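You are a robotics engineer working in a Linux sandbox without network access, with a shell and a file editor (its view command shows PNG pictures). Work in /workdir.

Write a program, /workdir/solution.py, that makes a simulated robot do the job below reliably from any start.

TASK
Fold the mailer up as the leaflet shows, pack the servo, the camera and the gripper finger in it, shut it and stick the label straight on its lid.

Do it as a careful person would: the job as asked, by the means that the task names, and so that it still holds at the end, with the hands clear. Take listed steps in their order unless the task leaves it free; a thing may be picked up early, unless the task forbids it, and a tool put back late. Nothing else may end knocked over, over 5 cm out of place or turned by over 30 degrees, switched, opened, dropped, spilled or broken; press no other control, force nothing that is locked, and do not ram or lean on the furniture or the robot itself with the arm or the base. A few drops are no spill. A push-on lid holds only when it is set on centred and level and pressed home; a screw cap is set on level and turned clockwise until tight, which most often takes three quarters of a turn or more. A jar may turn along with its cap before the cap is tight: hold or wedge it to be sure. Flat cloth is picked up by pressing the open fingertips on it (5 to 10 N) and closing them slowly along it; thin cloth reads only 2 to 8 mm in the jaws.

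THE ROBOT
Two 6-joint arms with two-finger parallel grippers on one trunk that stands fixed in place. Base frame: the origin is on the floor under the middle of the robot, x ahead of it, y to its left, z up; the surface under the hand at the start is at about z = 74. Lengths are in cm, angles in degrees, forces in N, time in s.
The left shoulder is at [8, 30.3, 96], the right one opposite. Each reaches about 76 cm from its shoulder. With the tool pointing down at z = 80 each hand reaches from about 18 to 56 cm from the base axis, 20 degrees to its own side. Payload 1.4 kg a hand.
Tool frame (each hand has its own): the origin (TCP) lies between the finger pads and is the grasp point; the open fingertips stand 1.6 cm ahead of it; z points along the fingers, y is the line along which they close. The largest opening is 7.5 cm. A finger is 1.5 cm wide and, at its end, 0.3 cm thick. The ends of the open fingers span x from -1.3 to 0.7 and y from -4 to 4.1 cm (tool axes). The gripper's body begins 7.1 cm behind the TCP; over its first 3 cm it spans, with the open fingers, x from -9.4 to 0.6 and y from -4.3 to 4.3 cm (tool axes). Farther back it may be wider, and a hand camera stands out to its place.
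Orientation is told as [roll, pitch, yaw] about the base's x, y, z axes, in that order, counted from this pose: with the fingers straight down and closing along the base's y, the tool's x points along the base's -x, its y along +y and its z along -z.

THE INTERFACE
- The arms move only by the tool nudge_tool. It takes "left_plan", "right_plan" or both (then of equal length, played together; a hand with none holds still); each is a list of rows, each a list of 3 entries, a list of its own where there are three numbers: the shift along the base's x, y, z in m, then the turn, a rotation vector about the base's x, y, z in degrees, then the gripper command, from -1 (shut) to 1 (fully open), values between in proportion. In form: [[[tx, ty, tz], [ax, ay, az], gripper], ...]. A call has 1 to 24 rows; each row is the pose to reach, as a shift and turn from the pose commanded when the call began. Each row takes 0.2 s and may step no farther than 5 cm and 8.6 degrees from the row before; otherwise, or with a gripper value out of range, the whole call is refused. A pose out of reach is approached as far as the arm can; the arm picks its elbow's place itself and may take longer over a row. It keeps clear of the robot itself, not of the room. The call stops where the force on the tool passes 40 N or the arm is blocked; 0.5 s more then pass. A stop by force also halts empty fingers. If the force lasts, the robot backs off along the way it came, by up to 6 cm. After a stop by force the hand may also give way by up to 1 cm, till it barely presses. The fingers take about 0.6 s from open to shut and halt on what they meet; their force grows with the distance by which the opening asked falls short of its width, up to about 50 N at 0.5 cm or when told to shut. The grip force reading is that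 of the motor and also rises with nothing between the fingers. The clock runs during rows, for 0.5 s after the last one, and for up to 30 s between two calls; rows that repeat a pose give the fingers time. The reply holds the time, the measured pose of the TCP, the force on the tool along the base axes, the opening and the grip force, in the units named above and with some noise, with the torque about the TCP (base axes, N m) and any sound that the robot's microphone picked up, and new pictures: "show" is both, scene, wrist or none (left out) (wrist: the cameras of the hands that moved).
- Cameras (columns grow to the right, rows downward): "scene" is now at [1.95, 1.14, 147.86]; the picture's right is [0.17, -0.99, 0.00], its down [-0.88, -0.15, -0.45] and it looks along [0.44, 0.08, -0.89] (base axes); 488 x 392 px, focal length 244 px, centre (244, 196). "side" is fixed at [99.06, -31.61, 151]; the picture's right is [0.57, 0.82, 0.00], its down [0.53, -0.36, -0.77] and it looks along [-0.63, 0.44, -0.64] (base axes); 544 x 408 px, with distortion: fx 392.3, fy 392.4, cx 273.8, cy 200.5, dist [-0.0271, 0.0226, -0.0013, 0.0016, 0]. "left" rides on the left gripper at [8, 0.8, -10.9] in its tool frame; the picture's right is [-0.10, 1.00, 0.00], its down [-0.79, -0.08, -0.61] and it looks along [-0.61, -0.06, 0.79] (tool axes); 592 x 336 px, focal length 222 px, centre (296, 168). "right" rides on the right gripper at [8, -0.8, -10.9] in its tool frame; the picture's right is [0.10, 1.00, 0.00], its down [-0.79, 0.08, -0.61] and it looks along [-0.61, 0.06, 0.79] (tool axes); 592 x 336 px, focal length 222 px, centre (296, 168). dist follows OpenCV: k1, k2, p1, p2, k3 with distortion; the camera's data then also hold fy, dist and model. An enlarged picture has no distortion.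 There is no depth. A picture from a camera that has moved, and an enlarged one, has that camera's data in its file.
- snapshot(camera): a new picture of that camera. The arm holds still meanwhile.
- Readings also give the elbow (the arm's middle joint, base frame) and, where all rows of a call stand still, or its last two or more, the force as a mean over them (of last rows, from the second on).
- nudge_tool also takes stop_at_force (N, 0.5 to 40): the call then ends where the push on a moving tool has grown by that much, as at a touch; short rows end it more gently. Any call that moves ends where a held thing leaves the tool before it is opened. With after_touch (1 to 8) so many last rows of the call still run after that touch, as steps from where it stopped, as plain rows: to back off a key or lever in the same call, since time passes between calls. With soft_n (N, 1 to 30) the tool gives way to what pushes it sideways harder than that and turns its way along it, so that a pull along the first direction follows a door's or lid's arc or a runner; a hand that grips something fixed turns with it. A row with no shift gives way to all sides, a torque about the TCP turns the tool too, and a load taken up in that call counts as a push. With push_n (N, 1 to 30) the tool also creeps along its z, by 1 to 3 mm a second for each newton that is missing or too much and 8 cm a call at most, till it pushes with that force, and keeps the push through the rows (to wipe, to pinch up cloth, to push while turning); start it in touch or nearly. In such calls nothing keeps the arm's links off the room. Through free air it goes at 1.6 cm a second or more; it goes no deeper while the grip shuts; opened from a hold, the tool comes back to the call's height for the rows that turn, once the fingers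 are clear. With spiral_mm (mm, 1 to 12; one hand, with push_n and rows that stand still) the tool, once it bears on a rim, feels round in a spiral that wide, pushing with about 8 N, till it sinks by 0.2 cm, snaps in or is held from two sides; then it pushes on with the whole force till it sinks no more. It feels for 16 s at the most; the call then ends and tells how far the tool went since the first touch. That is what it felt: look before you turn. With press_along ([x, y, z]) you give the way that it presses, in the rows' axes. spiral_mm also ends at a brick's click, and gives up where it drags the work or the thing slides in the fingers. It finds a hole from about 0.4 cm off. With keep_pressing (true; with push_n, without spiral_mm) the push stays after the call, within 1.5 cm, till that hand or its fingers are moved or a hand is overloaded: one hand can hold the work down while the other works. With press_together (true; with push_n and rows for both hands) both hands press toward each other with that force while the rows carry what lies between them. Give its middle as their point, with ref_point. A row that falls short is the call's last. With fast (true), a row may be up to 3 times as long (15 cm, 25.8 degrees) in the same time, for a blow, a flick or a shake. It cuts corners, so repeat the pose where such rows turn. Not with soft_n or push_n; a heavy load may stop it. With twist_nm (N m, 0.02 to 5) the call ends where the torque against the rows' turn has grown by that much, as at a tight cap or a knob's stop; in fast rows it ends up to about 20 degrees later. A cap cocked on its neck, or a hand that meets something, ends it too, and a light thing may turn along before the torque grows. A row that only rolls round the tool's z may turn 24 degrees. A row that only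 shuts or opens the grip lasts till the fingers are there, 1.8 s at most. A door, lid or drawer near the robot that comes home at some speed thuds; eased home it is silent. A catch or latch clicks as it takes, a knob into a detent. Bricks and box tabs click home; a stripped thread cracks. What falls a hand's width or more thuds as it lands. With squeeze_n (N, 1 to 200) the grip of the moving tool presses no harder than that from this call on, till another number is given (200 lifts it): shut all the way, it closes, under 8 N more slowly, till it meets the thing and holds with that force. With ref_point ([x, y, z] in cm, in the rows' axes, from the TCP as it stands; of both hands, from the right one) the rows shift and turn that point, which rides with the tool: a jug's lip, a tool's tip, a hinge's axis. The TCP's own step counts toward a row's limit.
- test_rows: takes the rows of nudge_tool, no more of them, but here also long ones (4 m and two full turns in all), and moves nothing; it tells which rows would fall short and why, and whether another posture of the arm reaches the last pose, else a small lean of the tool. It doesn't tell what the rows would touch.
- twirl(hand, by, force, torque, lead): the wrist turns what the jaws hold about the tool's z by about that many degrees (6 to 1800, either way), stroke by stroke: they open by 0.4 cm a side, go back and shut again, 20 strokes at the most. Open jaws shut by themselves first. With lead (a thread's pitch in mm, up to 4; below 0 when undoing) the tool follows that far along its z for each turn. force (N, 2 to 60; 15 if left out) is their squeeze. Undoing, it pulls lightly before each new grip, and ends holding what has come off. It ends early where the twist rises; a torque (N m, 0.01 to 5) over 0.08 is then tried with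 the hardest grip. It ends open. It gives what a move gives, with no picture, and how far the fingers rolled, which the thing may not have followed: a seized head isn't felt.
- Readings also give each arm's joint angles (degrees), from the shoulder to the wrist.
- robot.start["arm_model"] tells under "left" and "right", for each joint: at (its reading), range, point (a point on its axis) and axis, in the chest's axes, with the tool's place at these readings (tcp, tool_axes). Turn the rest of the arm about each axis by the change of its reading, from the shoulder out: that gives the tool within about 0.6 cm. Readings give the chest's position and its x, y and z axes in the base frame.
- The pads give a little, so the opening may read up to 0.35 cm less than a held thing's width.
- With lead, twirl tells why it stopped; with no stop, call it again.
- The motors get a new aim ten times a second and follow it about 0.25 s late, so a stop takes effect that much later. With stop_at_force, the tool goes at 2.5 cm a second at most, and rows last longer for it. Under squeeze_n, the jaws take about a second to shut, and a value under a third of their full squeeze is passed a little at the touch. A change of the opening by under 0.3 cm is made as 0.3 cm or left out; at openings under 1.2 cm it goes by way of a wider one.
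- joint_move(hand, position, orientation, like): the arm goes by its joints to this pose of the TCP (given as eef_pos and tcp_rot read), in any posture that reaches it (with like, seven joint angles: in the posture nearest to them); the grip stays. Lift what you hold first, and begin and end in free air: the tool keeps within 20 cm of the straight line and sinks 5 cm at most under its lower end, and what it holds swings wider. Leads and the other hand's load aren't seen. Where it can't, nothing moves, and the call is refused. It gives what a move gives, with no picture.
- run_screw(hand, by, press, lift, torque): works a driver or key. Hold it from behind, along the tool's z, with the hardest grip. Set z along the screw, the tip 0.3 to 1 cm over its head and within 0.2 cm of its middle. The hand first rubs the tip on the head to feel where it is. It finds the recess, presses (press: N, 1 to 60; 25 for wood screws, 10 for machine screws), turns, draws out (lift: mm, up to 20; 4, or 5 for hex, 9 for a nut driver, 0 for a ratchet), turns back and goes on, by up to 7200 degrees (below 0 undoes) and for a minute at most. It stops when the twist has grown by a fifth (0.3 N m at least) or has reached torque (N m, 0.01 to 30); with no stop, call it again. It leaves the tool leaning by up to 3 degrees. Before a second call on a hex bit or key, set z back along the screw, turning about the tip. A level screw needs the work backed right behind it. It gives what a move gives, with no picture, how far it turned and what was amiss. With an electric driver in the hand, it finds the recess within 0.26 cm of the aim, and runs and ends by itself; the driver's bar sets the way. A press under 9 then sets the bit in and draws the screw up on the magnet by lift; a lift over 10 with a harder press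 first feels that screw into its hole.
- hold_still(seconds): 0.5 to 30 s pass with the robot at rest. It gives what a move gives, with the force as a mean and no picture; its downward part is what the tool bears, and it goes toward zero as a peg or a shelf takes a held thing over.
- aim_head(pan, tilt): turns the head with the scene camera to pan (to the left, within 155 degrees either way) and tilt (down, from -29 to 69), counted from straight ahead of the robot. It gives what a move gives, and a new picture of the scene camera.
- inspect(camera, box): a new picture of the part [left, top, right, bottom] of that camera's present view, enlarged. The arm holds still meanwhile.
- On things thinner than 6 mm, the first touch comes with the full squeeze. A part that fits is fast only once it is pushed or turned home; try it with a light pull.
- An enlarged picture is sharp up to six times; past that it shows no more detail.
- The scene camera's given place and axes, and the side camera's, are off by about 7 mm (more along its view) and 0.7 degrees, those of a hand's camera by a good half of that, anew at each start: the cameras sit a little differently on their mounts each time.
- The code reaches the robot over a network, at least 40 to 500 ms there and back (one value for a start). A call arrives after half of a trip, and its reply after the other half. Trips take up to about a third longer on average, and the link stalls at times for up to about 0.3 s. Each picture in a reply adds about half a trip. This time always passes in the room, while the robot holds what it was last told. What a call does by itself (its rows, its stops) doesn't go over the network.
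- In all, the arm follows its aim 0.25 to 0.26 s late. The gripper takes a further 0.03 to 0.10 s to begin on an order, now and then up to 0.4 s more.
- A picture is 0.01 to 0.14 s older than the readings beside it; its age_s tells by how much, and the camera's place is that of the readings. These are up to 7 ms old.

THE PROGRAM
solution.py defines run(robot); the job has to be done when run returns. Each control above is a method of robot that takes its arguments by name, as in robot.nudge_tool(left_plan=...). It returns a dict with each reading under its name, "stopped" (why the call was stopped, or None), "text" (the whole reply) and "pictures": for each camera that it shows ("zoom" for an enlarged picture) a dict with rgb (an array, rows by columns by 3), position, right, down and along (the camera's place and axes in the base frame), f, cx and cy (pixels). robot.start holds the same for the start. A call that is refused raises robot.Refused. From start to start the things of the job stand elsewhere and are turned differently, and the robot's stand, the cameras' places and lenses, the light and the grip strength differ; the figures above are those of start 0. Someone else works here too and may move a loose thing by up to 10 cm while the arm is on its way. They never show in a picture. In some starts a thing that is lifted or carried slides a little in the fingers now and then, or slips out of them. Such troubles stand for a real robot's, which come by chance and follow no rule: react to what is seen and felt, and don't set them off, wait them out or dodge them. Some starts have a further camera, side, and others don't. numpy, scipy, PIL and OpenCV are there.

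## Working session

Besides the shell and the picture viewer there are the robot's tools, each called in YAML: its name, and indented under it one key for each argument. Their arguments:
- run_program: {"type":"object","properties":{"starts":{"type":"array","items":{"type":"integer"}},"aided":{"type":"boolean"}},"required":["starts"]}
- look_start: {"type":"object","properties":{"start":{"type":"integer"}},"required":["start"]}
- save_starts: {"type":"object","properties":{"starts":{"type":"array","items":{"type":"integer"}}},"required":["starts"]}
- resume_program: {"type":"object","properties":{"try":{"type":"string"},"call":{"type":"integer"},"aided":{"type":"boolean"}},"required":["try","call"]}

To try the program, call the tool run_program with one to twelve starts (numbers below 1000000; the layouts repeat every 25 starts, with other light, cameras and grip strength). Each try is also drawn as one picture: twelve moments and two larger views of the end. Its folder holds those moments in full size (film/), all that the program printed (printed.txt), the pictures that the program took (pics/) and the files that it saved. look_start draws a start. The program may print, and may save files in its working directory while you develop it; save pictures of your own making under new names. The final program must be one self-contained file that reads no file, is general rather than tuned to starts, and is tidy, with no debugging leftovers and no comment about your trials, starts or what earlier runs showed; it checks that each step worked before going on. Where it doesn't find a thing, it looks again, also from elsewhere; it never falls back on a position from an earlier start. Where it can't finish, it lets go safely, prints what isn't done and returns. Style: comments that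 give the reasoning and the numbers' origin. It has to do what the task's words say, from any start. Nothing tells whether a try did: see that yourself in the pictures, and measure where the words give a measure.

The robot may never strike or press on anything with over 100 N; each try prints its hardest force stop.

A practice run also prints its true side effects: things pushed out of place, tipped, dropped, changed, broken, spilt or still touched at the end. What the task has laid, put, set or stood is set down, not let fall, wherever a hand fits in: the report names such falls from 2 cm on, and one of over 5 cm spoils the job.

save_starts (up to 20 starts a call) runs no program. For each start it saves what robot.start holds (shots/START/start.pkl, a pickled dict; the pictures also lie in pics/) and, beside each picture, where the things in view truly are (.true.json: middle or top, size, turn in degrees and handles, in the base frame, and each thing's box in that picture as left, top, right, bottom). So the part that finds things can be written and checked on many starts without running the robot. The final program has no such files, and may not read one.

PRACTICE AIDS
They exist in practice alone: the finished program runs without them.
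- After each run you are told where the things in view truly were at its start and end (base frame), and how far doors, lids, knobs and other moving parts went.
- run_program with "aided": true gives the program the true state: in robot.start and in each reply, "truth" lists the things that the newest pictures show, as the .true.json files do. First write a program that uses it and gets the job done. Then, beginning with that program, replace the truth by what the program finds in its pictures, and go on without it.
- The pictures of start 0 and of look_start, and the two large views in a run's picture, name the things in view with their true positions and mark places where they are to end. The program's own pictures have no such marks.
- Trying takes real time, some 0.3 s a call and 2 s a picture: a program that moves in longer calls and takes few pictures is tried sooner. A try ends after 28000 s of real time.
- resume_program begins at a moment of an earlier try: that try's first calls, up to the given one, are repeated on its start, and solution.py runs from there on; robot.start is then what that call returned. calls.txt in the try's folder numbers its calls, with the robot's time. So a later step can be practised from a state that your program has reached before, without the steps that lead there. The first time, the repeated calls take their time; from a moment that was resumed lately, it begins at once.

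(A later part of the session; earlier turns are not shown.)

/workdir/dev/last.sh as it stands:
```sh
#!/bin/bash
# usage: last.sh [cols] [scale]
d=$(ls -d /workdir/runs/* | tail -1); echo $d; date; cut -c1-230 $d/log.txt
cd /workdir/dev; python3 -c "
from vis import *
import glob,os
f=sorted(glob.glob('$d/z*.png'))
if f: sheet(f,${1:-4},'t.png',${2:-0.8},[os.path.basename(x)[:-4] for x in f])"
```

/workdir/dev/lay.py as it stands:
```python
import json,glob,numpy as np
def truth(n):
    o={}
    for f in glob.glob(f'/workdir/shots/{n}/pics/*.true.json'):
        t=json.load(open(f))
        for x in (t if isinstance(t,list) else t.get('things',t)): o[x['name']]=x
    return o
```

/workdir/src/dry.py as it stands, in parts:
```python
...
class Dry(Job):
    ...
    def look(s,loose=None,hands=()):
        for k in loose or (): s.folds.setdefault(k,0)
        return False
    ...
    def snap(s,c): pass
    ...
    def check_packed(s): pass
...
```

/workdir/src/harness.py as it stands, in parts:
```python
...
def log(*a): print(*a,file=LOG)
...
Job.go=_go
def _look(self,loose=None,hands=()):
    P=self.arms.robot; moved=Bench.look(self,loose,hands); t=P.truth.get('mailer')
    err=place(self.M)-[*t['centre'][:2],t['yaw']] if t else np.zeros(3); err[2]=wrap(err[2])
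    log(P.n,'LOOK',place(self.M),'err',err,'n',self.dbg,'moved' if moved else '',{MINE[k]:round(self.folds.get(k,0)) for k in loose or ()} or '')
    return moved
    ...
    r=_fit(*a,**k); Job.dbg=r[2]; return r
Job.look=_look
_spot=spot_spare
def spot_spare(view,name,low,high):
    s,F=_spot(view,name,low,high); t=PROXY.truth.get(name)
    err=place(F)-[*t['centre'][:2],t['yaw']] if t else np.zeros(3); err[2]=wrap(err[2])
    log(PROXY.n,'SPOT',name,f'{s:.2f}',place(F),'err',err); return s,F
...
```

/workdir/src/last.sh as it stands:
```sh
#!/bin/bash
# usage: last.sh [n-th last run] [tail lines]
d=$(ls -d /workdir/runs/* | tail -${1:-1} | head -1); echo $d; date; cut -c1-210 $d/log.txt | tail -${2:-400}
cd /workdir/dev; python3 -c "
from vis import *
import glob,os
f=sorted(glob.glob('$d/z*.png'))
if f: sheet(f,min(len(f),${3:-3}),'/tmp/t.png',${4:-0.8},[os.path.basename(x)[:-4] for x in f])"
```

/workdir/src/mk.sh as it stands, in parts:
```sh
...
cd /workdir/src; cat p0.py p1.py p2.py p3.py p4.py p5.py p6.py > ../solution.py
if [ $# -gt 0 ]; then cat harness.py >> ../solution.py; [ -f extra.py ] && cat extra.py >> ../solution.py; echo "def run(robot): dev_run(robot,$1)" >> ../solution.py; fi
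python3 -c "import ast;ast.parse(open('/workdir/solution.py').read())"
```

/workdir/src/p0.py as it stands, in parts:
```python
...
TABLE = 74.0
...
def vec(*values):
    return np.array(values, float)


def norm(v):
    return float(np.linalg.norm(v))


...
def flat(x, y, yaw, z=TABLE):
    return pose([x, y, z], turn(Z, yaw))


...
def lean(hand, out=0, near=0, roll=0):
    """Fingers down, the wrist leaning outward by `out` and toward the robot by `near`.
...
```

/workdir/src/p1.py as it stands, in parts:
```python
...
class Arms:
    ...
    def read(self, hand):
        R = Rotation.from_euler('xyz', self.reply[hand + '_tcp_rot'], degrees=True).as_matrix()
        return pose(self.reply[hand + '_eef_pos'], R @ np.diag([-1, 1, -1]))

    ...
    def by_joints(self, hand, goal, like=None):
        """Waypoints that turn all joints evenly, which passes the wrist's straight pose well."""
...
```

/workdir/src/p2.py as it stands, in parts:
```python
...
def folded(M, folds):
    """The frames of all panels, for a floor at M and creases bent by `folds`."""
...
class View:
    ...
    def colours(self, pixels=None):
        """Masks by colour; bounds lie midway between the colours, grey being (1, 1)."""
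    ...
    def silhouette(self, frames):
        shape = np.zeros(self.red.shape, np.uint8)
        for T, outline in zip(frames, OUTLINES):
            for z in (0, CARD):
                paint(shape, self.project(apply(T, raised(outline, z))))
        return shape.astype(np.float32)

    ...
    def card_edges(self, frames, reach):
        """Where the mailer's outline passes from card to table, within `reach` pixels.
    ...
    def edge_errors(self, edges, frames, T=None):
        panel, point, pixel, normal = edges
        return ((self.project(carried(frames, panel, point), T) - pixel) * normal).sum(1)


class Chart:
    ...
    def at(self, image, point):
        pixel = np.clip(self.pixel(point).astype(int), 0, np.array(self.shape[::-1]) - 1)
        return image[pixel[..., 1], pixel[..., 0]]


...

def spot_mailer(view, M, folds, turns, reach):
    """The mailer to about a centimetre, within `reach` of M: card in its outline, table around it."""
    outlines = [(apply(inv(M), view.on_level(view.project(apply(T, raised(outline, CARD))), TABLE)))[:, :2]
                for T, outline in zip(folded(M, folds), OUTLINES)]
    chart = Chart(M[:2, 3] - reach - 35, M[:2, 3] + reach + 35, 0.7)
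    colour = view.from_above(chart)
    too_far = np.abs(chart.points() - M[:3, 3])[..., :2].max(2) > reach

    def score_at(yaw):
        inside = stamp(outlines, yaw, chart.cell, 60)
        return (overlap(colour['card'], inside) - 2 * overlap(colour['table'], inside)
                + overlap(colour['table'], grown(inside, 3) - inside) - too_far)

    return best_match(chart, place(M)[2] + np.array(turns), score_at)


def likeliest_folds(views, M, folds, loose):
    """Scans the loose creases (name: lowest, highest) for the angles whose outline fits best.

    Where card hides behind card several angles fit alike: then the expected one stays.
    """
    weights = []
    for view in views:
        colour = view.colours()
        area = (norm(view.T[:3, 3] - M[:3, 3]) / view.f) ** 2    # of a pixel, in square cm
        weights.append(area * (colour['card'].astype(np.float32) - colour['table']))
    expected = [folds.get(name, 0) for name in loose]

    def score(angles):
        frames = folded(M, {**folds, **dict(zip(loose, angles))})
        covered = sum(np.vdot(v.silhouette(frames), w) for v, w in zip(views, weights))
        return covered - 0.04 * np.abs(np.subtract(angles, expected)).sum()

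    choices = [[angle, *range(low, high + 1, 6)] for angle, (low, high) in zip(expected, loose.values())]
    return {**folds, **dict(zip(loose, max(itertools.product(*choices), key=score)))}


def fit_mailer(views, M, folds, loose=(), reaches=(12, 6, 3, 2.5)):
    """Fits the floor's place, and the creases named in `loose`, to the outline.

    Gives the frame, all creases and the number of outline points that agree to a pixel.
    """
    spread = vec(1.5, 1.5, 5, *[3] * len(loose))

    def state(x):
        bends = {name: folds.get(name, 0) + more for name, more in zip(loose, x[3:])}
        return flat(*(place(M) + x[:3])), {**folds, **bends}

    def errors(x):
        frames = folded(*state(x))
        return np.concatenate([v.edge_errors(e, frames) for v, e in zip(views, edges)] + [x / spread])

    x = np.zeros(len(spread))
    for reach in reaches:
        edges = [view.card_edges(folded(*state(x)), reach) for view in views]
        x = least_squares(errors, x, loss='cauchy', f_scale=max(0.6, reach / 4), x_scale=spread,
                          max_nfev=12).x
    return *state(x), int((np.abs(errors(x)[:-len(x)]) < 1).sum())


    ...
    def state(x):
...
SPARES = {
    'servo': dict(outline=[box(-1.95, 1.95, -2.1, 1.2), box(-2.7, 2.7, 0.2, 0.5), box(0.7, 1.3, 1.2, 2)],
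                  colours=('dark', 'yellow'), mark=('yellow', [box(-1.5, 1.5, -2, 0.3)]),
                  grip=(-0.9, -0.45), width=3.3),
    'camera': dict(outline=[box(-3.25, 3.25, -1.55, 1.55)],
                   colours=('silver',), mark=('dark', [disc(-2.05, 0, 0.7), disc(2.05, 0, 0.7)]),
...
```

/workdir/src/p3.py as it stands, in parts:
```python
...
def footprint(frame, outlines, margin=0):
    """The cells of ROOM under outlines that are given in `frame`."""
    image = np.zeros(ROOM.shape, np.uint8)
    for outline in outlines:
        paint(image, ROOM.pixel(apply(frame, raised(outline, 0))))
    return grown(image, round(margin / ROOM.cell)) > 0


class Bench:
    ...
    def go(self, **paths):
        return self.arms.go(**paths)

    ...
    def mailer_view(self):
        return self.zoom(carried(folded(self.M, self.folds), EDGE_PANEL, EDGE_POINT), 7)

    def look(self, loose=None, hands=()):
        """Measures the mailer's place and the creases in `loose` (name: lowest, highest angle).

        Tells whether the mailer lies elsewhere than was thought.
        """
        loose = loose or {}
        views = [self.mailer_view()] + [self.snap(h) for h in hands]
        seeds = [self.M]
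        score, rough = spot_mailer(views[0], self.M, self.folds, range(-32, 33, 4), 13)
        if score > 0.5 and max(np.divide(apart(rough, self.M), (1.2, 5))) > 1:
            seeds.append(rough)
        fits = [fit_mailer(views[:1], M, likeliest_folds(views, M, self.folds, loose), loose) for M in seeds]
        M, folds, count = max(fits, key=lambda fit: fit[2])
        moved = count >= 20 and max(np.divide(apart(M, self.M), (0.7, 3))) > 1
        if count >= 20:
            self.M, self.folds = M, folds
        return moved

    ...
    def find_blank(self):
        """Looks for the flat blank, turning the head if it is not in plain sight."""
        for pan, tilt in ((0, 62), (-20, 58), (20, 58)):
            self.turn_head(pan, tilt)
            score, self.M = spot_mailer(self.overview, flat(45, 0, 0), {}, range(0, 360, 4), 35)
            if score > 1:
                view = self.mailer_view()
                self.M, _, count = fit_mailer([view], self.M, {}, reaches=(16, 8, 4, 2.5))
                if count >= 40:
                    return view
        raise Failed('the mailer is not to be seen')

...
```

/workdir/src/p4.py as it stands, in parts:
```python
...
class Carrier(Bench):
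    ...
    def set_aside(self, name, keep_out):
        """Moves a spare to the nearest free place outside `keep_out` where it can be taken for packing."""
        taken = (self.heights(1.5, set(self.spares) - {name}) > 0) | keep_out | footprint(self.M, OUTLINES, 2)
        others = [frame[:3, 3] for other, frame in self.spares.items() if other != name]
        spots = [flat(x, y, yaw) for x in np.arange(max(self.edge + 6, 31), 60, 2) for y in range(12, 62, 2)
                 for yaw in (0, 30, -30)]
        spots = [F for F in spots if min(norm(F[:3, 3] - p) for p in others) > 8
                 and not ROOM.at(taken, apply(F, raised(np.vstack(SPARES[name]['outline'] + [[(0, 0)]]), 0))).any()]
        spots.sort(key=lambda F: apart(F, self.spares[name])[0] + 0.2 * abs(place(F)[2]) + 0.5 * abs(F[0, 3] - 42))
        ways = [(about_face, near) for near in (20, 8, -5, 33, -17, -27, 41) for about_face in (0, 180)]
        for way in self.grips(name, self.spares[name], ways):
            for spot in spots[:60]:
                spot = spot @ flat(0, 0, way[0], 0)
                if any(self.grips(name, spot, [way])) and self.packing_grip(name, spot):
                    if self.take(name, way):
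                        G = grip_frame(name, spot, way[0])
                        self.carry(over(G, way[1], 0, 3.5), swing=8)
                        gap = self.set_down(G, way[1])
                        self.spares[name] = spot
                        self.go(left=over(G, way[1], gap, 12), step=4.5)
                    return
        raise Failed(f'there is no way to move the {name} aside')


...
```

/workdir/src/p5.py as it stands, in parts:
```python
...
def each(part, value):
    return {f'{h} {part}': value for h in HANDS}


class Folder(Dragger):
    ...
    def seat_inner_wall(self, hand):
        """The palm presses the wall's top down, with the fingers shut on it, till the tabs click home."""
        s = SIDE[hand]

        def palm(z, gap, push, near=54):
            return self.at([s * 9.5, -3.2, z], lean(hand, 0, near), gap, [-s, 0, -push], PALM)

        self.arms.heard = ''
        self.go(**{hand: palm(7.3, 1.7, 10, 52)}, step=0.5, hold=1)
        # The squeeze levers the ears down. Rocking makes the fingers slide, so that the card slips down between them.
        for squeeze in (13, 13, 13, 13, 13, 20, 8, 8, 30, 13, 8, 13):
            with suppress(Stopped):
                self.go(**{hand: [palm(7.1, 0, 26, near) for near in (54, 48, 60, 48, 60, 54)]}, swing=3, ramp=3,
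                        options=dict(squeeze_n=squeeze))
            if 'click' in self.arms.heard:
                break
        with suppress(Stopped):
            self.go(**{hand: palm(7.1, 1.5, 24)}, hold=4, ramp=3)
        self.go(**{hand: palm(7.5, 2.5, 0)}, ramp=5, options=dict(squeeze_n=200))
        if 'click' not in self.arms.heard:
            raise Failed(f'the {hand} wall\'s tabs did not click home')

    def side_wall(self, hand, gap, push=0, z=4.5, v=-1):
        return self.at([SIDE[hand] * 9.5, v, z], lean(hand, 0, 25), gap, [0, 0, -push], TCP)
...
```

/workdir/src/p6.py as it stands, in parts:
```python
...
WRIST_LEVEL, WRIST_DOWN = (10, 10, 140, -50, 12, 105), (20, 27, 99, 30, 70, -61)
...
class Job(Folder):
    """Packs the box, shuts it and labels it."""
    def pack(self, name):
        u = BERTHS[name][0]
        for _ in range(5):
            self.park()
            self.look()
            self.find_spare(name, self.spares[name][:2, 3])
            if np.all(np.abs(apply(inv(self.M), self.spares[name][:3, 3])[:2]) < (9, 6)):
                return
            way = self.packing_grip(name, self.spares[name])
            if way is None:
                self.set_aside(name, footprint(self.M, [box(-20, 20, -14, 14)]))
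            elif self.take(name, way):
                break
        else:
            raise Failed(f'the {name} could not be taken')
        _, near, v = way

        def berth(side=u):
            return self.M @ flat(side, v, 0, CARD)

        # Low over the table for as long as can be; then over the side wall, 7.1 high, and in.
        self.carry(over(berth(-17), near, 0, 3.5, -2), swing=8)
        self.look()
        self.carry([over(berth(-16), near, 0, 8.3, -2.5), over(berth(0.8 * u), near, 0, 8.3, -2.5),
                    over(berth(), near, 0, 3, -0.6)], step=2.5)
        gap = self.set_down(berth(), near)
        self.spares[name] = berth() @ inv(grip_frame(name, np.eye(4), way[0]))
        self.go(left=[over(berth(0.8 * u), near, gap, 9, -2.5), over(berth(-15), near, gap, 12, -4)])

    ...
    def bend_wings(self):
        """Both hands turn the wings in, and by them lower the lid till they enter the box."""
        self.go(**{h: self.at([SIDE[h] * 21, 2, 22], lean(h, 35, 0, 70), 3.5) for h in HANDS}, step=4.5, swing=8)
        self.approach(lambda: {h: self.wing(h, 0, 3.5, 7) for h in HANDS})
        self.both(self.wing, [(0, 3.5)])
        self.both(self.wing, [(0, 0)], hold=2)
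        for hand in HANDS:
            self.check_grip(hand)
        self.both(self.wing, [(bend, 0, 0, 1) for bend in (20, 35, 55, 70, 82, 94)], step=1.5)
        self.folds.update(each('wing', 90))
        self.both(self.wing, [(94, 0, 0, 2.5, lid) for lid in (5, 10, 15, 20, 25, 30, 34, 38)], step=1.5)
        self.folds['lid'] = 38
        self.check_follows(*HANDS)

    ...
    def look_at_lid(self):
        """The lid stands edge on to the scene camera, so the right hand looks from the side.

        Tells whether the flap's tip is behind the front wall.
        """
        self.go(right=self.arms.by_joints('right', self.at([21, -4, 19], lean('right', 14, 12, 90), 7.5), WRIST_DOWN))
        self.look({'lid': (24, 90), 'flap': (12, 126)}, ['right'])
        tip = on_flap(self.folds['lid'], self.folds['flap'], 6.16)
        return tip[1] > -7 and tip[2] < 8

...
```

View /tmp/t.png

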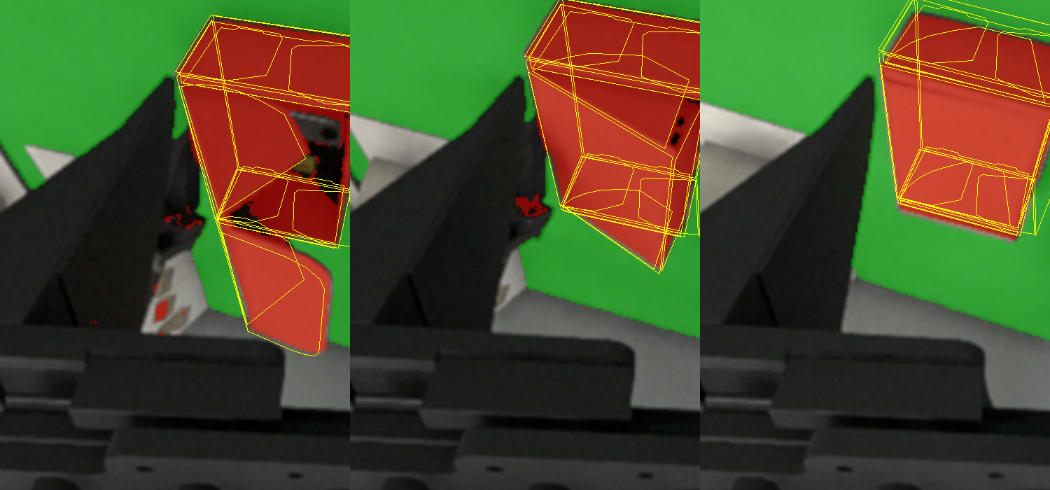

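```bash
cd /workdir/src; python3 - <<'E'
s=open('p6.py').read()
s=s.replace("""        self.look({'lid': (24, 90), 'flap': (12, 126)}, ['right'])
""","""        self.look()
        self.folds = likeliest_folds(self.snap('right'), self.M, self.folds, {'lid': (24, 90), 'flap': (12, 126)})
""")
s=s.replace("""        self.folds.update(each('wing', 90))
""","""        self.folds.update(each('wing', 90), front=90)
""")
s=s.replace("""        self.go(right=self.arms.by_joints('right', self.at([21, -4, 19]""","""        self.folds['front'] = 90 # TMP
        self.go(right=self.arms.by_joints('right', self.at([21, -4, 19]""")
s=s.replace("self.folds.update(each('wing', 90), front=90)","self.folds.update(each('wing', 90))")
open('p6.py','w').write(s)
s=open('p5.py').read()
s=s.replace("""tabs did not click home')
""","""tabs did not click home')
        self.folds.update({'front': 90, f'{hand} front ear': 90, f'{hand} back ear': 90})
""")
open('p5.py','w').write(s)
s=open('p2.py').read()
s=s.replace("def likeliest_folds(views, M, folds, loose):","def likeliest_folds(view, M, folds, loose):")
s=s.replace("""    weights = []
    for view in views:
        colour = view.colours()
        area = (norm(view.T[:3, 3] - M[:3, 3]) / view.f) ** 2    # of a pixel, in square cm
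        weights.append(area * (colour['card'].astype(np.float32) - colour['table']))
""","""    colour = view.colours()
    area = (norm(view.T[:3, 3] - M[:3, 3]) / view.f) ** 2    # of a pixel, in square cm
    weights = area * (colour['card'].astype(np.float32) - colour['table'])
""")
s=s.replace("""        frames = folded(M, {**folds, **dict(zip(loose, angles))})
        covered = sum(np.vdot(v.silhouette(frames), w) for v, w in zip(views, weights))
""","""        covered = np.vdot(view.silhouette(folded(M, {**folds, **dict(zip(loose, angles))})), weights)
""")
s=s.replace("def fit_mailer(views, M,","def fit_mailer(view, M,")
s=s.replace("""        frames = folded(*state(x))
        return np.concatenate([v.edge_errors(e, frames) for v, e in zip(views, edges)] + [x / spread])
""","""        return np.r_[view.edge_errors(edges, folded(*state(x))), x / spread]
""")
s=s.replace("edges = [view.card_edges(folded(*state(x)), reach) for view in views]\n        x = least_squares(errors, x, loss='cauchy', f_scale=max(0.6, reach / 4), x_scale=spread,\n                          max_nfev=12).x","edges = view.card_edges(folded(*state(x)), reach)\n        x = least_squares(errors, x, loss='cauchy', f_scale=max(0.6, reach / 4), x_scale=spread, max_nfev=12).x")
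open('p2.py','w').write(s)
s=open('p3.py').read()
s=s.replace("def look(self, loose=None, hands=()):","def look(self, loose=None):")
s=s.replace("        views = [self.mailer_view()] + [self.snap(h) for h in hands]\n","        view = self.mailer_view()\n")
s=s.replace("spot_mailer(views[0],","spot_mailer(view,").replace("fit_mailer(views[:1], M, likeliest_folds(views,","fit_mailer(view, M, likeliest_folds(view,").replace("fit_mailer([view],","fit_mailer(view,")
open('p3.py','w').write(s)
s=open('harness.py').read()
s=s.replace("def _look(self,loose=None,hands=()):","def _look(self,loose=None):").replace("Bench.look(self,loose,hands)","Bench.look(self,loose)")
s=s.replace("Job.look=_look","""Job.look=_look
_lal=Job.look_at_lid
def lal(self):
    r=_lal(self); log('   LID',self.folds['lid'],self.folds['flap'],r); return r
Job.look_at_lid=lal""")
open('harness.py','w').write(s)
E
grep -n "fit_mailer\|likeliest\|hands=" p*.py dry.py fake.py | cut -c1-150; ./mk.sh "resume=('076_start9',16)"
```

```text
p2.py:257:def likeliest_folds(view, M, folds, loose):
p2.py:275:def fit_mailer(view, M, folds, loose=(), reaches=(12, 6, 3, 2.5)):
p3.py:97:        fits = [fit_mailer(view, M, likeliest_folds(view, M, self.folds, loose), loose) for M in seeds]
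p3.py:118:                self.M, _, count = fit_mailer(view, self.M, {}, reaches=(16, 8, 4, 2.5))
p6.py:122:        self.folds = likeliest_folds(self.snap('right'), self.M, self.folds, {'lid': (24, 90), 'flap': (12, 126)})
dry.py:20:    def look(s,loose=None,hands=()):
```

resume_program:
  try: "076_start9"
  call: 256
  aided: true

```text
start 9: the program ran to its end; ended at 565 s after 59 calls; force stops 0; side effects: none; picture: runs/079_start9/film.png
truly, at the start (base frame, cm): mailer middle [41.5, -2.2, 74.1], turned -100.0 degrees; servo middle [28.5, 40.4, 74.9], turned 28.0 degrees; mailer inside top [41.9, -2.3, 74.3], turned -100.0 degrees; camera middle [27.8, 25.1, 74.9], turned 112.0 degrees; gripper finger middle [45.3, 44.8, 74.9], turned 16.0 degrees; label middle [33.0, -38.2, 81.5], turned -105.0 degrees; mailer left front ear middle [34.4, 11.6, 74.1], turned to -0.0 degrees (shut 90.0, open 0.0); label feeder middle [37.1, -39.3, 77.7], turned -105.0 degrees; mailer left inner wall middle [45.2, 18.1, 74.1], turned to 0.0 degrees (shut 90.0, open 0.0); mailer left wall top middle [44.5, 14.5, 74.1], turned to 0.0 degrees (shut 90.0, open 0.0); mailer left outer wall middle [43.9, 10.8, 74.1], turned to 0.0 degrees (shut 90.0, open 0.0); mailer front wall middle [32.1, -0.5, 74.1], turned to 0.0 degrees (shut 90.0, open 0.0); mailer left back ear middle [53.0, 8.2, 74.1], turned to 0.0 degrees (shut 90.0, open 0.0); mailer right inner wall middle [37.8, -22.5, 74.1], turned to 0.0 degrees (shut 90.0, open 0.0); mailer right wall top middle [38.5, -18.9, 74.1], turned to 0.0 degrees (shut 90.0, open 0.0); mailer back wall middle [50.9, -3.9, 74.1], turned to -0.0 degrees (shut 90.0, open 0.0)
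truly, at the end (base frame, cm): mailer middle [42.8, -0.1, 74.1], turned -81.0 degrees; label middle [43.3, -1.9, 81.0], turned -81.0 degrees; label feeder middle [37.1, -39.3, 77.7], turned -105.0 degrees; mailer left wall top middle [41.3, 9.3, 81.0], turned to 87.8 degrees (shut 90.0, open 0.0); mailer left front ear middle [37.9, 8.8, 77.5], turned to 89.5 degrees (shut 90.0, open 0.0); light switch rocker middle [55.0, 58.4, 119.3], turned to 7.0 degrees (shut -7.0, open 7.0); mailer right wall top middle [44.2, -9.5, 81.0], turned to 87.7 degrees (shut 90.0, open 0.0); mailer right front ear middle [40.8, -10.0, 77.5], turned to 89.5 degrees (shut 90.0, open 0.0); mailer left outer wall middle [41.3, 9.7, 77.6], turned to 89.6 degrees (shut 90.0, open 0.0); mailer left inner wall middle [41.4, 9.0, 77.6], turned to 91.9 degrees (shut 90.0, open 0.0); mailer left lid wing middle [41.5, 8.6, 78.2], turned to 88.8 degrees (shut 90.0, open 0.0); mailer right outer wall middle [44.3, -9.8, 77.6], turned to 89.6 degrees (shut 90.0, open 0.0); mailer left back ear middle [44.6, 9.8, 77.4], turned to 89.6 degrees (shut 90.0, open 0.0); mailer right lid wing middle [44.2, -8.7, 78.2], turned to 89.1 degrees (shut 90.0, open 0.0); mailer right inner wall middle [44.2, -9.1, 77.6], turned to 91.7 degrees (shut 90.0, open 0.0); leaflet middle [66.3, 36.8, 87.3], turned -87.0 degrees
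truly, parts that move: mailer left front ear turns from 90 (shut) to 0 (open) degrees: -0 at the start, -0 to 89.5 on the way, 89.5 at the end; mailer left inner wall turns from 90 (shut) to 0 (open) degrees: 0 at the start, 0 to 91.9 on the way, 91.9 at the end; mailer left wall top turns from 90 (shut) to 0 (open) degrees: 0 at the start, 0 to 88.4 on the way, 87.8 at the end; mailer left outer wall turns from 90 (shut) to 0 (open) degrees: 0 at the start, 0 to 89.6 on the way, 89.6 at the end; mailer front wall turns from 90 (shut) to 0 (open) degrees: 0 at the start, 0 to 90.1 on the way, 89.3 at the end; mailer left back ear turns from 90 (shut) to 0 (open) degrees: 0 at the start, 0 to 89.6 on the way, 89.6 at the end; mailer right inner wall turns from 90 (shut) to 0 (open) degrees: 0 at the start, 0 to 91.7 on the way, 91.7 at the end; mailer right wall top turns from 90 (shut) to 0 (open) degrees: 0 at the start, 0 to 88.1 on the way, 87.7 at the end
```

```bash
cd /workdir/src; ./last.sh 1 100 | cut -c1-170
```

```text
/workdir/runs/079_start9
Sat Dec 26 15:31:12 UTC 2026
=== 16,0 shutting the lid call 256 t 0 15:27:06
258 _go  r[21.1,-4.2,18.8] e[0.1,-0.2,-0.2] F[1,0,-1] g7.50  MAI(43.5,-0.6,0.1,-85) SER(42.0,4.1,1.2,5) CAM(41.9,-1.5,1.2,-177) GRI(44.2,-5.9,1.2,3) LAB(33.0,-38.2,7.5,-1
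259 LOOK [ 42.9  -0.6 -84.6] err [-0.6  0.   0.4] n 211 moved 
   LID 35 48 False
261 _go  l[1.2,6.9,4.2] e[0.2,0.1,-0.3] F[2,5,0] g00 r[2.0,-2.6,22.7] e[0,-0.3,-0.3] F[2,-2,-2] g7.50  MAI(43.0,-0.5,0.1,-83) SER(41.3,4.2,1.2,7) CAM(41.4,-1.4,1.2,-175) 
262 _go  r[1.3,-1.6,19.2] e[0.1,-0.1,0] F[-1,1,1] g7.50  
263 _go  l[1.0,6.8,4.3] e[0,0,-0.2] F[1,3,-1] g00 r[1.3,-1.8,17.5] e[0.3,0,0.1] F[0,-1,1] g7.50  flap=59 
264 _go  l[0.9,6.6,4.5] e[-0.1,-0.2,0] F[2,4,0] g00 r[1.3,-2.6,15.4] e[0.3,-0.3,-0.2] F[0,0,2] g7.10  lid=39 flap=71 
265 _go  l[0.8,6.5,4.5] e[-0.2,-0.2,0] F[1,2,0] g00 r[1.3,-3.0,13.7] e[0.3,-0.2,-0.2] F[1,-1,4] g6.21  lid=43 flap=84 
266 _go  l[1.0,6.5,5.0] e[0,-0.2,0.5] F[0,-1,0] g00 r[1.3,-2.9,12.8] e[0.3,-0.1,-0.1] F[-1,-1,3] g5.33  lid=46 flap=96 F=90 
267 _go  l[1.1,6.7,4.6] e[0.1,0,0.1] F[0,0,0] g00 r[1.2,-2.2,12.3] e[0.2,0.4,0.1] F[0,0,1] g4.35  SER(41.4,4.6,1.2,7) flap=115 
268 _go  l[1.1,6.8,4.5] e[0.1,0,0] F[-1,0,0] g00 r[1.1,-2.2,11.9] e[0.1,0.4,0.3] F[0,1,2] g3.94  flap=126 
269 _go  l[1.1,6.8,4.5] e[0.1,0.1,0] F[0,-1,0] g00 r[1.1,-2.8,10.8] e[0.1,0.2,0.2] F[1,-1,4] g3.95  lid=54 
271 _go  l[1.0,6.9,4.4] e[0,0.2,-0.1] F[0,2,0] g00 r[1.1,-3.6,9.4] e[0.1,-0.1,-0.4] F[1,-1,3] g3.80  MAI(43.2,-0.1,0.1,-82) lid=65 flap=120 
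273 _go  l[1.0,6.9,4.3] e[0,0.2,-0.2] F[1,1,0] g00 r[1.0,-3.9,8.8] e[0,0,-0.2] F[2,-1,3] g3.46  CAM(41.6,-1.0,1.2,-174) lid=70 
274 _go  l[0.9,7.3,4.6] e[-0.1,0,0.1] F[0,-1,0] g00 r[0.8,-4.2,9.1] e[-0.2,-0.1,-0.2] F[0,0,-1] g4.87  GRI(44.1,-5.4,1.2,6) lid=67 flap=105 
275 _go  r[1.9,-7.8,19.3] e[-0.1,-0.2,-0.1] F[0,1,-2] g6.07  
276 _go  r[20.7,-4.2,18.5] e[-0.3,-0.2,-0.5] F[0,-1,-1] g7.47  
277 LOOK [ 42.5   0.  -81.7] err [-0.7  0.   0.3] n 138 moved 
   LID 72 108 True
=== 16,1 shutting the lid call 278 t 499 15:28:23
279 _go  l[1.1,7.2,4.3] e[0.1,0,-0.2] F[1,2,0] g00 r[0.7,-3.4,11.1] e[-0.3,-0.1,-0.2] F[-1,0,1] g00  
280 _go  r[1.0,-4.4,6.7] e[0,-0.6,-0.5] F[0,0,15] g00  lid=91 flap=88 
281 _go  l[-5.1,8.0,10] e[-0.1,-0.3,0] F[1,-1,-1] g00 r[0.9,-4.0,12.7] e[-0.1,-0.2,-0.5] F[2,-2,-1] g00  Lo=90 
282 _go  l[-19.0,-4.1,17.3] e[0,-0.1,0.3] F[0,2,0] g2.00  
283 _go  r[20.9,-4.2,18.7] e[-0.1,-0.2,-0.3] F[0,1,0] g7.48  Lfe=90 
284 LOOK [ 42.3   0.  -80.9] err [-0.6 -0.1  0.1] n 164  
   LID 90 90 True
=== 17,0 sticking the label on call 285 t 513 15:28:51
287 LABEL 1.00 [  32.5  -38.3 -105. ] 81.50 ([33.0, -38.2, 81.5], -105.0)
288 _go  r[34.1,-20.3,12.5] e[-0.2,-0.1,-0.1] F[0,0,1] g3.98  
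289 LABEL 0.98 [  32.3  -38.2 -104.6] 81.27 ([33.0, -38.2, 81.5], -105.0)
290 _go  r[34.5,-19.5,7.1] e[-0.3,-0.2,0] F[0,0,1] g3.98  
291 _go  r[34.7,-19.4,6.9] e[-0.1,-0.3,-0.3] F[-2,-1,0] g3.98  
292 _go  r[35.5,-17.4,7.0] e[-0.1,0,-0.2] F[0,-1,1] g3.98  
293 _go  r[35.9,-16.4,9.0] e[0.1,0.3,0.2] F[-1,0,-2] g3.98  LAB(33.4,-38.3,8.6,-105) 
294 _go  r[35.4,-17.7,8.0] e[0.2,0.5,0.4] F[-2,3,0] g03  
295 _go  r[36.2,-15.5,13.2] e[-0.2,-0.1,-0.1] F[0,0,-1] g03  LAB(34.3,-38.5,11.6,-105,t60) 
296 _go  r[36.3,-15.5,17.1] e[-0.1,-0.1,-0.2] F[-1,1,-1] g03  LAB(34.1,-38.6,15.6,-105,t60) 
=== 17,1 sticking the label on call 296 t 531 15:29:25
297 _go  r[18.0,-3.3,17.6] e[0,-0.3,-0.4] F[0,1,1] g03  LAB(43.7,-17.8,16.2,-82,t49) 
298 LOOK [ 42.3   0.1 -80.9] err [-0.6 -0.   0.1] n 159  
299 _go  l[-4.9,4.5,14.0] e[0.1,-0.5,0.1] F[-3,-4,-2] g00 r[2.3,-2.1,12.7] e[-0.2,-0.3,-0.2] F[1,-1,1] g03  LAB(42.8,-1.7,11.3,-82,t28) 
300 LOOK [ 42.3   0.  -80.8] err [-0.6 -0.1  0.2] n 98  
301 _go  r[2.5,-1.9,10.6] e[0,-0.1,-0.3] F[0,-1,1] g03  LAB(43.0,-1.7,9.1,-81,t29) 
302 _go  r[2.5,-1.6,9.3] e[0,0.1,0] F[1,0,1] g03  LAB(43.5,-1.6,8.4,-81,t19) 
303 _go  r[2.4,-1.8,8.3] e[-0.1,0.3,0.1] F[1,0,1] g03  LAB(43.6,-1.8,7.8,-81,t9) 
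304 _go  r[2.5,-1.9,7.7] e[0,0.2,0.2] F[0,1,1] g03  LAB(43.5,-1.9,7.4,-81,t2) 
305 _go  l[2.5,2.8,7.6] e[0,-0.2,0.2] F[2,2,2] g00  
306 _go  l[2.4,2.8,7.5] e[-0.1,-0.2,0.6] F[-3,-1,8] g00  
307 _go  r[2.6,-1.8,8.0] e[0.1,0.2,0.1] F[0,1,-1] g1.03  
308 _go  r[2.3,-5.3,8.1] e[-0.2,0,-0.2] F[-1,0,-1] g1.02  LAB(43.4,-1.9,7.0,-81,t2) 
309 _go  r[11.9,-7.3,12.5] e[-0.1,-0.3,-0.5] F[-1,0,-2] g1.03  
310 _go  l[2.2,0.7,7.4] e[-0.3,0.2,0.5] F[-1,1,13] g00  
311 _go  l[2.3,-1.6,7.3] e[-0.2,-0.1,0.4] F[-1,2,11] g00  
312 _go  l[2.1,-3.6,7.2] e[-0.4,-0.4,0.3] F[-1,0,9] g00  
313 _go  l[-15.3,-0.2,15.7] e[-0.3,-0.2,-0.2] F[2,3,0] g00  
314 _go  l[-40.2,-11.1,25.8] e[0,-0.2,-0.2] F[1,0,0] g00 r[34.6,-23.3,25.6] e[-0.2,-0.1,-0.4] F[-1,0,-2] g00  
315 LABEL 0.78 [ 42.8  -1.9 -81.7] 80.90 ([43.3, -1.9, 81.0], -81.0)
=== end call 315 t 564 15:30:44
STATE B=91 lid=91 Ri=92 Rt=88 Lbe=90 Ro=90 Rw=89 Li=92 Lt=88 Lw=89 flap=88 F=89 Lo=90 Lfe=90 Rfe=90
```

```bash
cd /workdir/src; sed -i '/# TMP/d' p6.py; sed -n 108,216p p4.py; cat dry.py dry_all.sh
```

```text
# ---------------------------------------------------------------- laying the blank straight

HUB = vec(0, 4.5, 0)    # the blank needs the least room when it turns about this point


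class Dragger(Carrier):
    """Slides the flat blank under two pressing fingertips to where both hands can fold it."""

    work = None

    def choose_work_place(self):
        """Straight before the robot, as far aside as the feeder and the leaflet demand.

        The finger that lifts the front wall needs 15.5 cm of table before the floor's middle,
        and the hands reach 31 cm to each side when they lift the inner walls.
        """
        blocked = self.heights(0.5, (), mailer=False) > 0

        def cost(W):
            room = footprint(W, OUTLINES + [box(-31, 31, -2, 10), box(-27.5, 27.5, -14, 10)])
            return (room & blocked)[:, int(self.edge / ROOM.cell):].sum() + abs(W[1, 3] - np.clip(self.M[1, 3], -2, 2))

        self.work = min((flat(max(38.5, self.edge + 15.5), y, -90) for y in range(-4, 12)), key=cost)

    def route(self):
        """Frames from the blank to the work place, by the detour that passes things best."""
        blocked = self.heights(1.5, (), mailer=False) > 0
        spares = [footprint(frame, SPARES[name]['outline'], 1.5) for name, frame in self.spares.items()]
        start, end = apply(self.M, HUB), apply(self.work, HUB)
        twist = wrap(place(self.work)[2] - place(self.M)[2])
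        routes = []
        for angle in (twist, twist - 360 * np.sign(twist)) if abs(twist) > 110 else (twist,):
            for detour in itertools.product(range(-9, 10, 3), range(-15, 16, 3), [0]):
                count = int(max(abs(angle) / 5, (norm(end - start) + 2 * norm(detour)) / 2, 2))
                frames = []
                for share in np.linspace(0, 1, count + 1):
                    hub = start + share * (end - start) + np.array(detour) * min(1, 4 * share, 4 - 4 * share)
                    frames.append(flat(*hub[:2], place(self.M)[2] + share * angle) @ pose(-HUB))
                points = np.vstack([apply(F, EDGE_POINT[::2]) for F in frames[1:]])
                hubs = np.array([apply(F, HUB)[0] for F in frames])
                # The hub must stay well on the table and within the hands' reach.
                stray = np.clip(self.edge + 12 - hubs, 0, None).max() + np.clip(hubs - 54, 0, None).max()
                cost = (3 * ROOM.at(blocked, points).sum() + 12 * sum(ROOM.at(s, points).any() for s in spares)
                        + 20 * stray + 1.5 * norm(detour) + abs(angle) / 6)
                routes.append((cost, frames))
        return min(routes, key=lambda route: route[0])[1]

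    def pressing(self, hand, frame, point, z=0, push=(0, 0, 0)):
        """Shut fingertips on a point of the blank, leaning toward the shoulder as the distance asks."""
        spot = apply(frame, point)
        away = spot[:2] - self.arms.chain[hand].point[0, :2]
        radial = flat(*spot[:2], heading(away) - 90)
        tilt = np.clip(12 + 2.4 * (norm(away) - 46), 12, 39)
        return aim(radial, [0, 0, CARD + z], lean(hand, 0, tilt), 0, radial[:3, :3].T @ push)

    def holds(self, frames, heights):
        """Two points on the card, far apart, that the hands can follow through these frames."""
        middle = frames[len(frames) // 2]
        card = grown((~footprint(middle, OUTLINES, 0.5)).astype(np.uint8), 4) == 0
        hub = apply(middle, HUB)
        options = itertools.product((0, 4, 8), (13, 11, 9.5), (0, 20, -20, 40, -40))
        for pull, half, slant in sorted(options, key=lambda o: o[0] - 2 * o[1] + abs(o[2]) / 8):
            centre = hub + pull * unit(vec(36, 0, TABLE) - hub + 1e-3 * U)
            spots = {h: centre + SIDE[h] * half * vec(sin(slant), -cos(slant), 0) for h in HANDS}
            points = {h: apply(inv(middle), spot) for h, spot in spots.items()}
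            goals = {h: [self.pressing(h, F, points[h]) for F in (frames[0], middle, frames[-1])] for h in HANDS}
            gaps = [cdist(apply(a.T, hand_points(0)), apply(b.T, hand_points(0))).min() for a, b in zip(*goals.values())]
            if (all(ROOM.at(card, spot) for spot in spots.values()) and min(gaps) > 4
                    and all(goal.T[0, 3] > self.edge + 2 for h in HANDS for goal in goals[h])
                    and all(self.fits(h, goals[h], heights) for h in HANDS)):
                return points
        return None

    def stroke(self, route):
        """Drags the blank along the route, by up to 70 degrees."""
        heights = self.heights(1, mailer=False)
        count = max(i for i in range(len(route)) if abs(wrap(place(route[1])[2] - place(route[0])[2])) * i <= 70)
        while (points := self.holds(route[:count + 1], heights)) is None:
            count = int(count * 0.7)
            if not count:
                raise Failed('the hands find no hold on the blank')
        self.go(**{h: [self.pressing(h, self.M, points[h], z) for z in (13, 3)] for h in HANDS}, step=4.5, swing=8)
        before = self.M
        if not (self.look() and apart(before, self.M)[0] > 2):
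            # 4 N on each finger grip the card; its drag on the table is about 0.6 of that.
            self.go(**{h: self.pressing(h, route[0], points[h], 0, -4 * Z) for h in HANDS}, step=0.8)
            paths = {h: [self.pressing(h, F, p, 0, 2.4 * unit(apply(F, p) - apply(last, p) + 1e-6) - 4 * Z)
                         for last, F in zip(route, route[1:count + 1])] for h, p in points.items()}
            self.go(**paths, step=2.4, ramp=5, hold=1)
            self.M = route[count]
        self.go(**{h: [self.pressing(h, self.M, points[h], z) for z in (0.3, 11)] for h in HANDS}, step=4, ramp=5)

    def lay_straight(self):
        self.choose_work_place()
        zone = footprint(self.work, OUTLINES + [box(-29, 29, -2, 4)], 1.5)
        for _ in range(14):
            # What is left then is made up when both hands hold the blank by its inner walls.
            there = max(np.divide(apart(self.M, self.work), (3, 8))) < 1
            route = [self.M] if there else self.route()
            swept = np.any([zone] + [footprint(F, OUTLINES, 1) for F in route], 0)
            in_way = [n for n, F in self.spares.items() if (footprint(F, SPARES[n]['outline']) & swept).any()]
            if in_way:
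                self.set_aside(max(in_way, key=lambda n: self.spares[n][1, 3]), swept)
            elif there:
                return
            else:
                self.stroke(route)
                self.look()
        raise Failed('the blank does not come to the work place')
# kinematic dry run of the whole job with vision replaced by the truth: dry.py layouts [-v] [-u until]
import sys,os,pickle,time,traceback
sys.path.insert(0,'/workdir/src'); sys.path.insert(0,'/workdir/dev')
import fake
from lay import truth
from scipy.spatial import cKDTree
exec(''.join(open(f'/workdir/src/p{i}.py').read() for i in range(7)))
EDGES=[19.5,20,30,20,21,21,20.5,22,21.5,18,19,18,19.5,19,27,20.5,31.5,20,19.5,19,25,21,25.5,18.5,24.5]
verbose='-v' in sys.argv; until=int(sys.argv[sys.argv.index('-u')+1]) if '-u' in sys.argv else 99
class Dry(Job):
    def calibrate(s):
        T=s.T; s.M=flat(*T['mailer']['centre'][:2],T['mailer']['yaw']); s.park()
    def survey(s):
        T=s.T; s.edge=EDGES[s.n]; s.spares={k:flat(*T[k]['centre'][:2],T[k]['yaw']) for k in SPARES}; s.label=flat(*T['label']['centre'][:2],T['label']['yaw'],81.5)
        s.fixtures[:,:31]=PLATE
        v=View(s.arms.robot.start['pictures']['scene']); c=v.from_above(ROOM); P=ROOM.points()
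        # leaflet: white cells at the back left, extended to the left
        w=cv2.morphologyEx((c['silver']&(c['white'])&(P[...,0]>50)&(P[...,1]>5)).astype(np.uint8),cv2.MORPH_OPEN,np.ones((3,3)))
        x,y=LEAF[s.n]; s.fixtures[(P[...,0]>x)&(P[...,1]>y)]=TALL; s.fixtures[P[...,1]>YMAX[s.n]]=TALL
    def look(s,loose=None,hands=()):
        for k in loose or (): s.folds.setdefault(k,0)
        return False
    def find_spare(s,*a): pass
    def find_label(s): pass
    def snap(s,c): pass
    def zoom(s,*a): pass
    def check_grip(s,*a): pass
    def check_packed(s): pass
    def check_follows(s,*a,**k): pass
    def set_aside(s,name,k):
        was=place(s.spares[name]); Job.set_aside(s,name,k); print('   aside',name,was,'->',place(s.spares[name]))
    def stroke(s,route):
        was=place(s.M); Job.stroke(s,route); print('   stroke',was,'->',place(s.M))
    def take(s,name,way):
        s.cur=name; print('   take',name,way); return Job.take(s,name,way)
    def seat_inner_wall(s,h):
        s.click=True; Job.seat_inner_wall(s,h)
LEAF={0:(58,10),1:(60,12),2:(73,13),3:(59,14),4:(62,9),5:(64,21),6:(60,2),7:(62,14),8:(63,2),9:(55,11),10:(57,18),11:(55,0),12:(60,11),13:(58,6),14:(69,11),15:(61,8),16:(73,10),17:(58,0),18:(59,11),19:(58,9),20:(66,14),21:(61,7),22:(67,18),23:(57,21),24:(66,13)}
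YMAX=[62,58,55,63,56,70,50,60,49,59,67,48,60,52,59,54,57,48,58,57,63,54,66,70,61]
spot_spare=lambda v,name,lo,hi:(3.5,J.spares[name])
fit_label=lambda v,f,r:(f,1)
CLOUD=[]
for o in OUTLINES:
    g=np.stack(np.meshgrid(np.arange(o[:,0].min(),o[:,0].max()+.01,.4),np.arange(o[:,1].min(),o[:,1].max()+.01,.4)),-1).reshape(-1,2)
    CLOUD.append(raised(np.array([p for p in g if cv2.pointPolygonTest(o.astype(np.float32),tuple(map(float,p)),True)>-0.02]),.14))
def watch(h,parts,T,gap):
    out=[]
    if J.label is None: return out
    H=J.heights(0,(),mailer=False)
    for k,p in parts.items():
        u=ROOM.at(H,p); d=(p[:,2]-TABLE-u)[(u>0)&(u!=PLATE)]
        if len(d) and d.min()<0.3 and k not in('upper',): out.append((f'{h[0]} {k}-fixture',d.min()))
        if k not in('fa','fb') and p[:,2].min()<TABLE+1 and k!='upper': out.append((f'{h[0]} {k}-table',p[:,2].min()-TABLE))
    if verbose:
        pts=np.vstack([apply(F,c) for F,c in zip(folded(J.M,J.folds),CLOUD)]); ids=np.concatenate([[i]*len(c) for i,c in enumerate(CLOUD)]); tree=cKDTree(pts)
        for k,p in parts.items():
            if k in('fa','fb'): p=p[np.linalg.norm(p-apply(T,[0,0,1.6]),axis=1)>3+gap/2]
            d,i=tree.query(p,distance_upper_bound=0.5)
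            if d.min()<0.5: out.append((f'{h[0]} {k}-{list(PANELS)[ids[i[d.argmin()]]]}',d.min()))
    return out
for n in eval(sys.argv[1]):
    R=fake.Fake(n); R.watch=watch; R.check='-q' not in sys.argv; J=Dry(R); J.T=truth(n); J.n=n; print('#### layout',n)
    call=J.arms.call
    def c(name,**k):
        r=call(name,**k); J.arms.heard+='click'
        if getattr(J,'cur',None) and r['left_finger_gap']<0.1: J.arms.reply=dict(r,left_finger_gap=3)
        return r
    J.arms.call=c
    try:
        for i,(what,step) in enumerate(J.steps()):
            if i>=until: break
            t0=time.time()
            if verbose or R.check: print('  =',what,R.n,round(R.r['t']))
            for m in step: m()
        print('   ok',R.n,round(R.r['t']),'work',place(J.work))
    except Failed as e: print('   FAILED',what,e,[f.name for f in traceback.extract_tb(e.__traceback__)][1:-3],traceback.extract_tb(e.__traceback__)[-5].line if len(traceback.extract_tb(e.__traceback__))>4 else '')
#!/bin/bash
cd /workdir/src; nice python3 dry.py "${1:-range(25)}" ${2--q} > /tmp/dall.txt 2>&1
```

```bash
cd /workdir/src; python3 - <<'E'
s=open('p4.py').read()
old=s[s.index("        spots = [flat(x, y, yaw) for x in np.arange"):s.index("        spots.sort(")]
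new='''        # Beyond y = 22 the hand stays clear of the wings of the upright lid.
        spots = [flat(x, y, yaw) for x in np.arange(max(self.edge + 6, 29), 60, 2) for y in range(22, 62, 2)
                 for yaw in (0, 30, -30) if min(norm(vec(x, y, TABLE) - p) for p in others) > 8]
        spots = [F for F in spots if not (taken & footprint(F, SPARES[name]['outline'], 0.5)).any()]
'''
s=s.replace(old,new)
open('p4.py','w').write(s)
s=open('dry.py').read()
s=s.replace("def look(s,loose=None,hands=()):","def look(s,loose=None):").replace("    def check_packed(s): pass\n","    def check_packed(s): pass\n    def look_at_lid(s):\n        s.go(right=s.arms.by_joints('right', s.at([21, -4, 19], lean('right', 14, 12, 90), 7.5), WRIST_DOWN)); return s.folds['lid']>60\n")
open('dry.py','w').write(s)
E
time python3 dry.py "[4,8,15,17,18,19,21]" -q -u 13 2>&1 | cut -c1-200
```

```text
#### layout 4
   take gripper finger (180, 20)
   aside gripper finger [  38.4   17.7 -131. ] -> [ 41.  30. 180.]
   take camera (0, 20)
   aside camera [48.1 17.  27. ] -> [51. 22.  0.]
   stroke [ 40.9 -19.2 -27. ] -> [ 38.5  -4.  -90. ]
   take servo (0, 22, -1.2)
   take camera (0, 22, -1.2)
   take gripper finger (180, 37, 1.7)
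   ok 187 309 work [ 38.5  -4.  -90. ]
#### layout 8
   take camera (0, 20)
   aside camera [44.5 23.9 -2. ] -> [43. 30.  0.]
   take servo (180, 20)
   aside servo [ 39.2  15.8 118. ] -> [ 49.  22. 180.]
   take gripper finger (0, 20)
   aside gripper finger [52.7 11.8 35. ] -> [55. 28.  0.]
   stroke [ 34.5 -18.1 -77. ] -> [ 38.5  -4.  -90. ]
   take servo (180, 22, -1.2)
   take camera (0, 22, -1.2)
   take gripper finger (0, 20, -1.6)
   ok 198 322 work [ 38.5  -4.  -90. ]
#### layout 15
   take camera (180, 20)
   aside camera [ 55.5   6.6 122. ] -> [ 43.  30. 180.]
   stroke [  37.6  -10.2 -112. ] -> [ 38.5  -4.  -90. ]
   take servo (0, 8)
   aside servo [30.5 35.8  7. ] -> [33. 36.  0.]
   take servo (0, 22, -1.2)
   take camera (180, 22, -1.2)
   take gripper finger (0, 20, -1.6)
   ok 188 307 work [ 38.5  -4.  -90. ]
#### layout 17
   take camera (180, 20)
   aside camera [ 45.5  13.7 113. ] -> [ 49.  24. 180.]
   take servo (180, 8)
   aside servo [  28.2   13.5 -163. ] -> [ 31.  26. 180.]
   stroke [ 52.  -23.9  22. ] -> [ 36.9 -19.7 -44.2]
   stroke [ 36.9 -19.7 -44.2] -> [ 38.5  -4.  -90. ]
   take servo (180, 22, -1.2)
   take camera (180, 22, -1.2)
   take gripper finger (0, 20, -1.6)
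   ok 191 318 work [ 38.5  -4.  -90. ]
#### layout 18
   take camera (180, 20)
   aside camera [  36.4   23.  -147. ] -> [ 37.  30. 180.]
   stroke [  43.8   -4.4 -100. ] -> [ 38.5  -4.  -90. ]
   FAILED packing the servo there is no way to move the servo aside [] 
#### layout 19
   take gripper finger (180, 33)
   aside gripper finger [  47.3   25.9 -160. ] -> [ 49.  26. 180.]
   stroke [  36.    -4.1 -108. ] -> [ 38.5  -4.  -90. ]
   FAILED packing the servo there is no way to move the servo aside [] 
#### layout 21
   take camera (0, 20)
   aside camera [44.2 28.8 86. ] -> [43. 30.  0.]
   take gripper finger (0, 20)
   aside gripper finger [34.3 21.2 70. ] -> [37. 36.  0.]
   stroke [ 53.3  -4.4 141. ] -> [  41.5   -7.9 -151.9]
   stroke [  41.5   -7.9 -151.9] -> [ 38.5  -4.  -90. ]
   FAILED packing the servo there is no way to move the servo aside [] 
real	0m33.549s
user	0m33.579s
sys	0m0.096s
```

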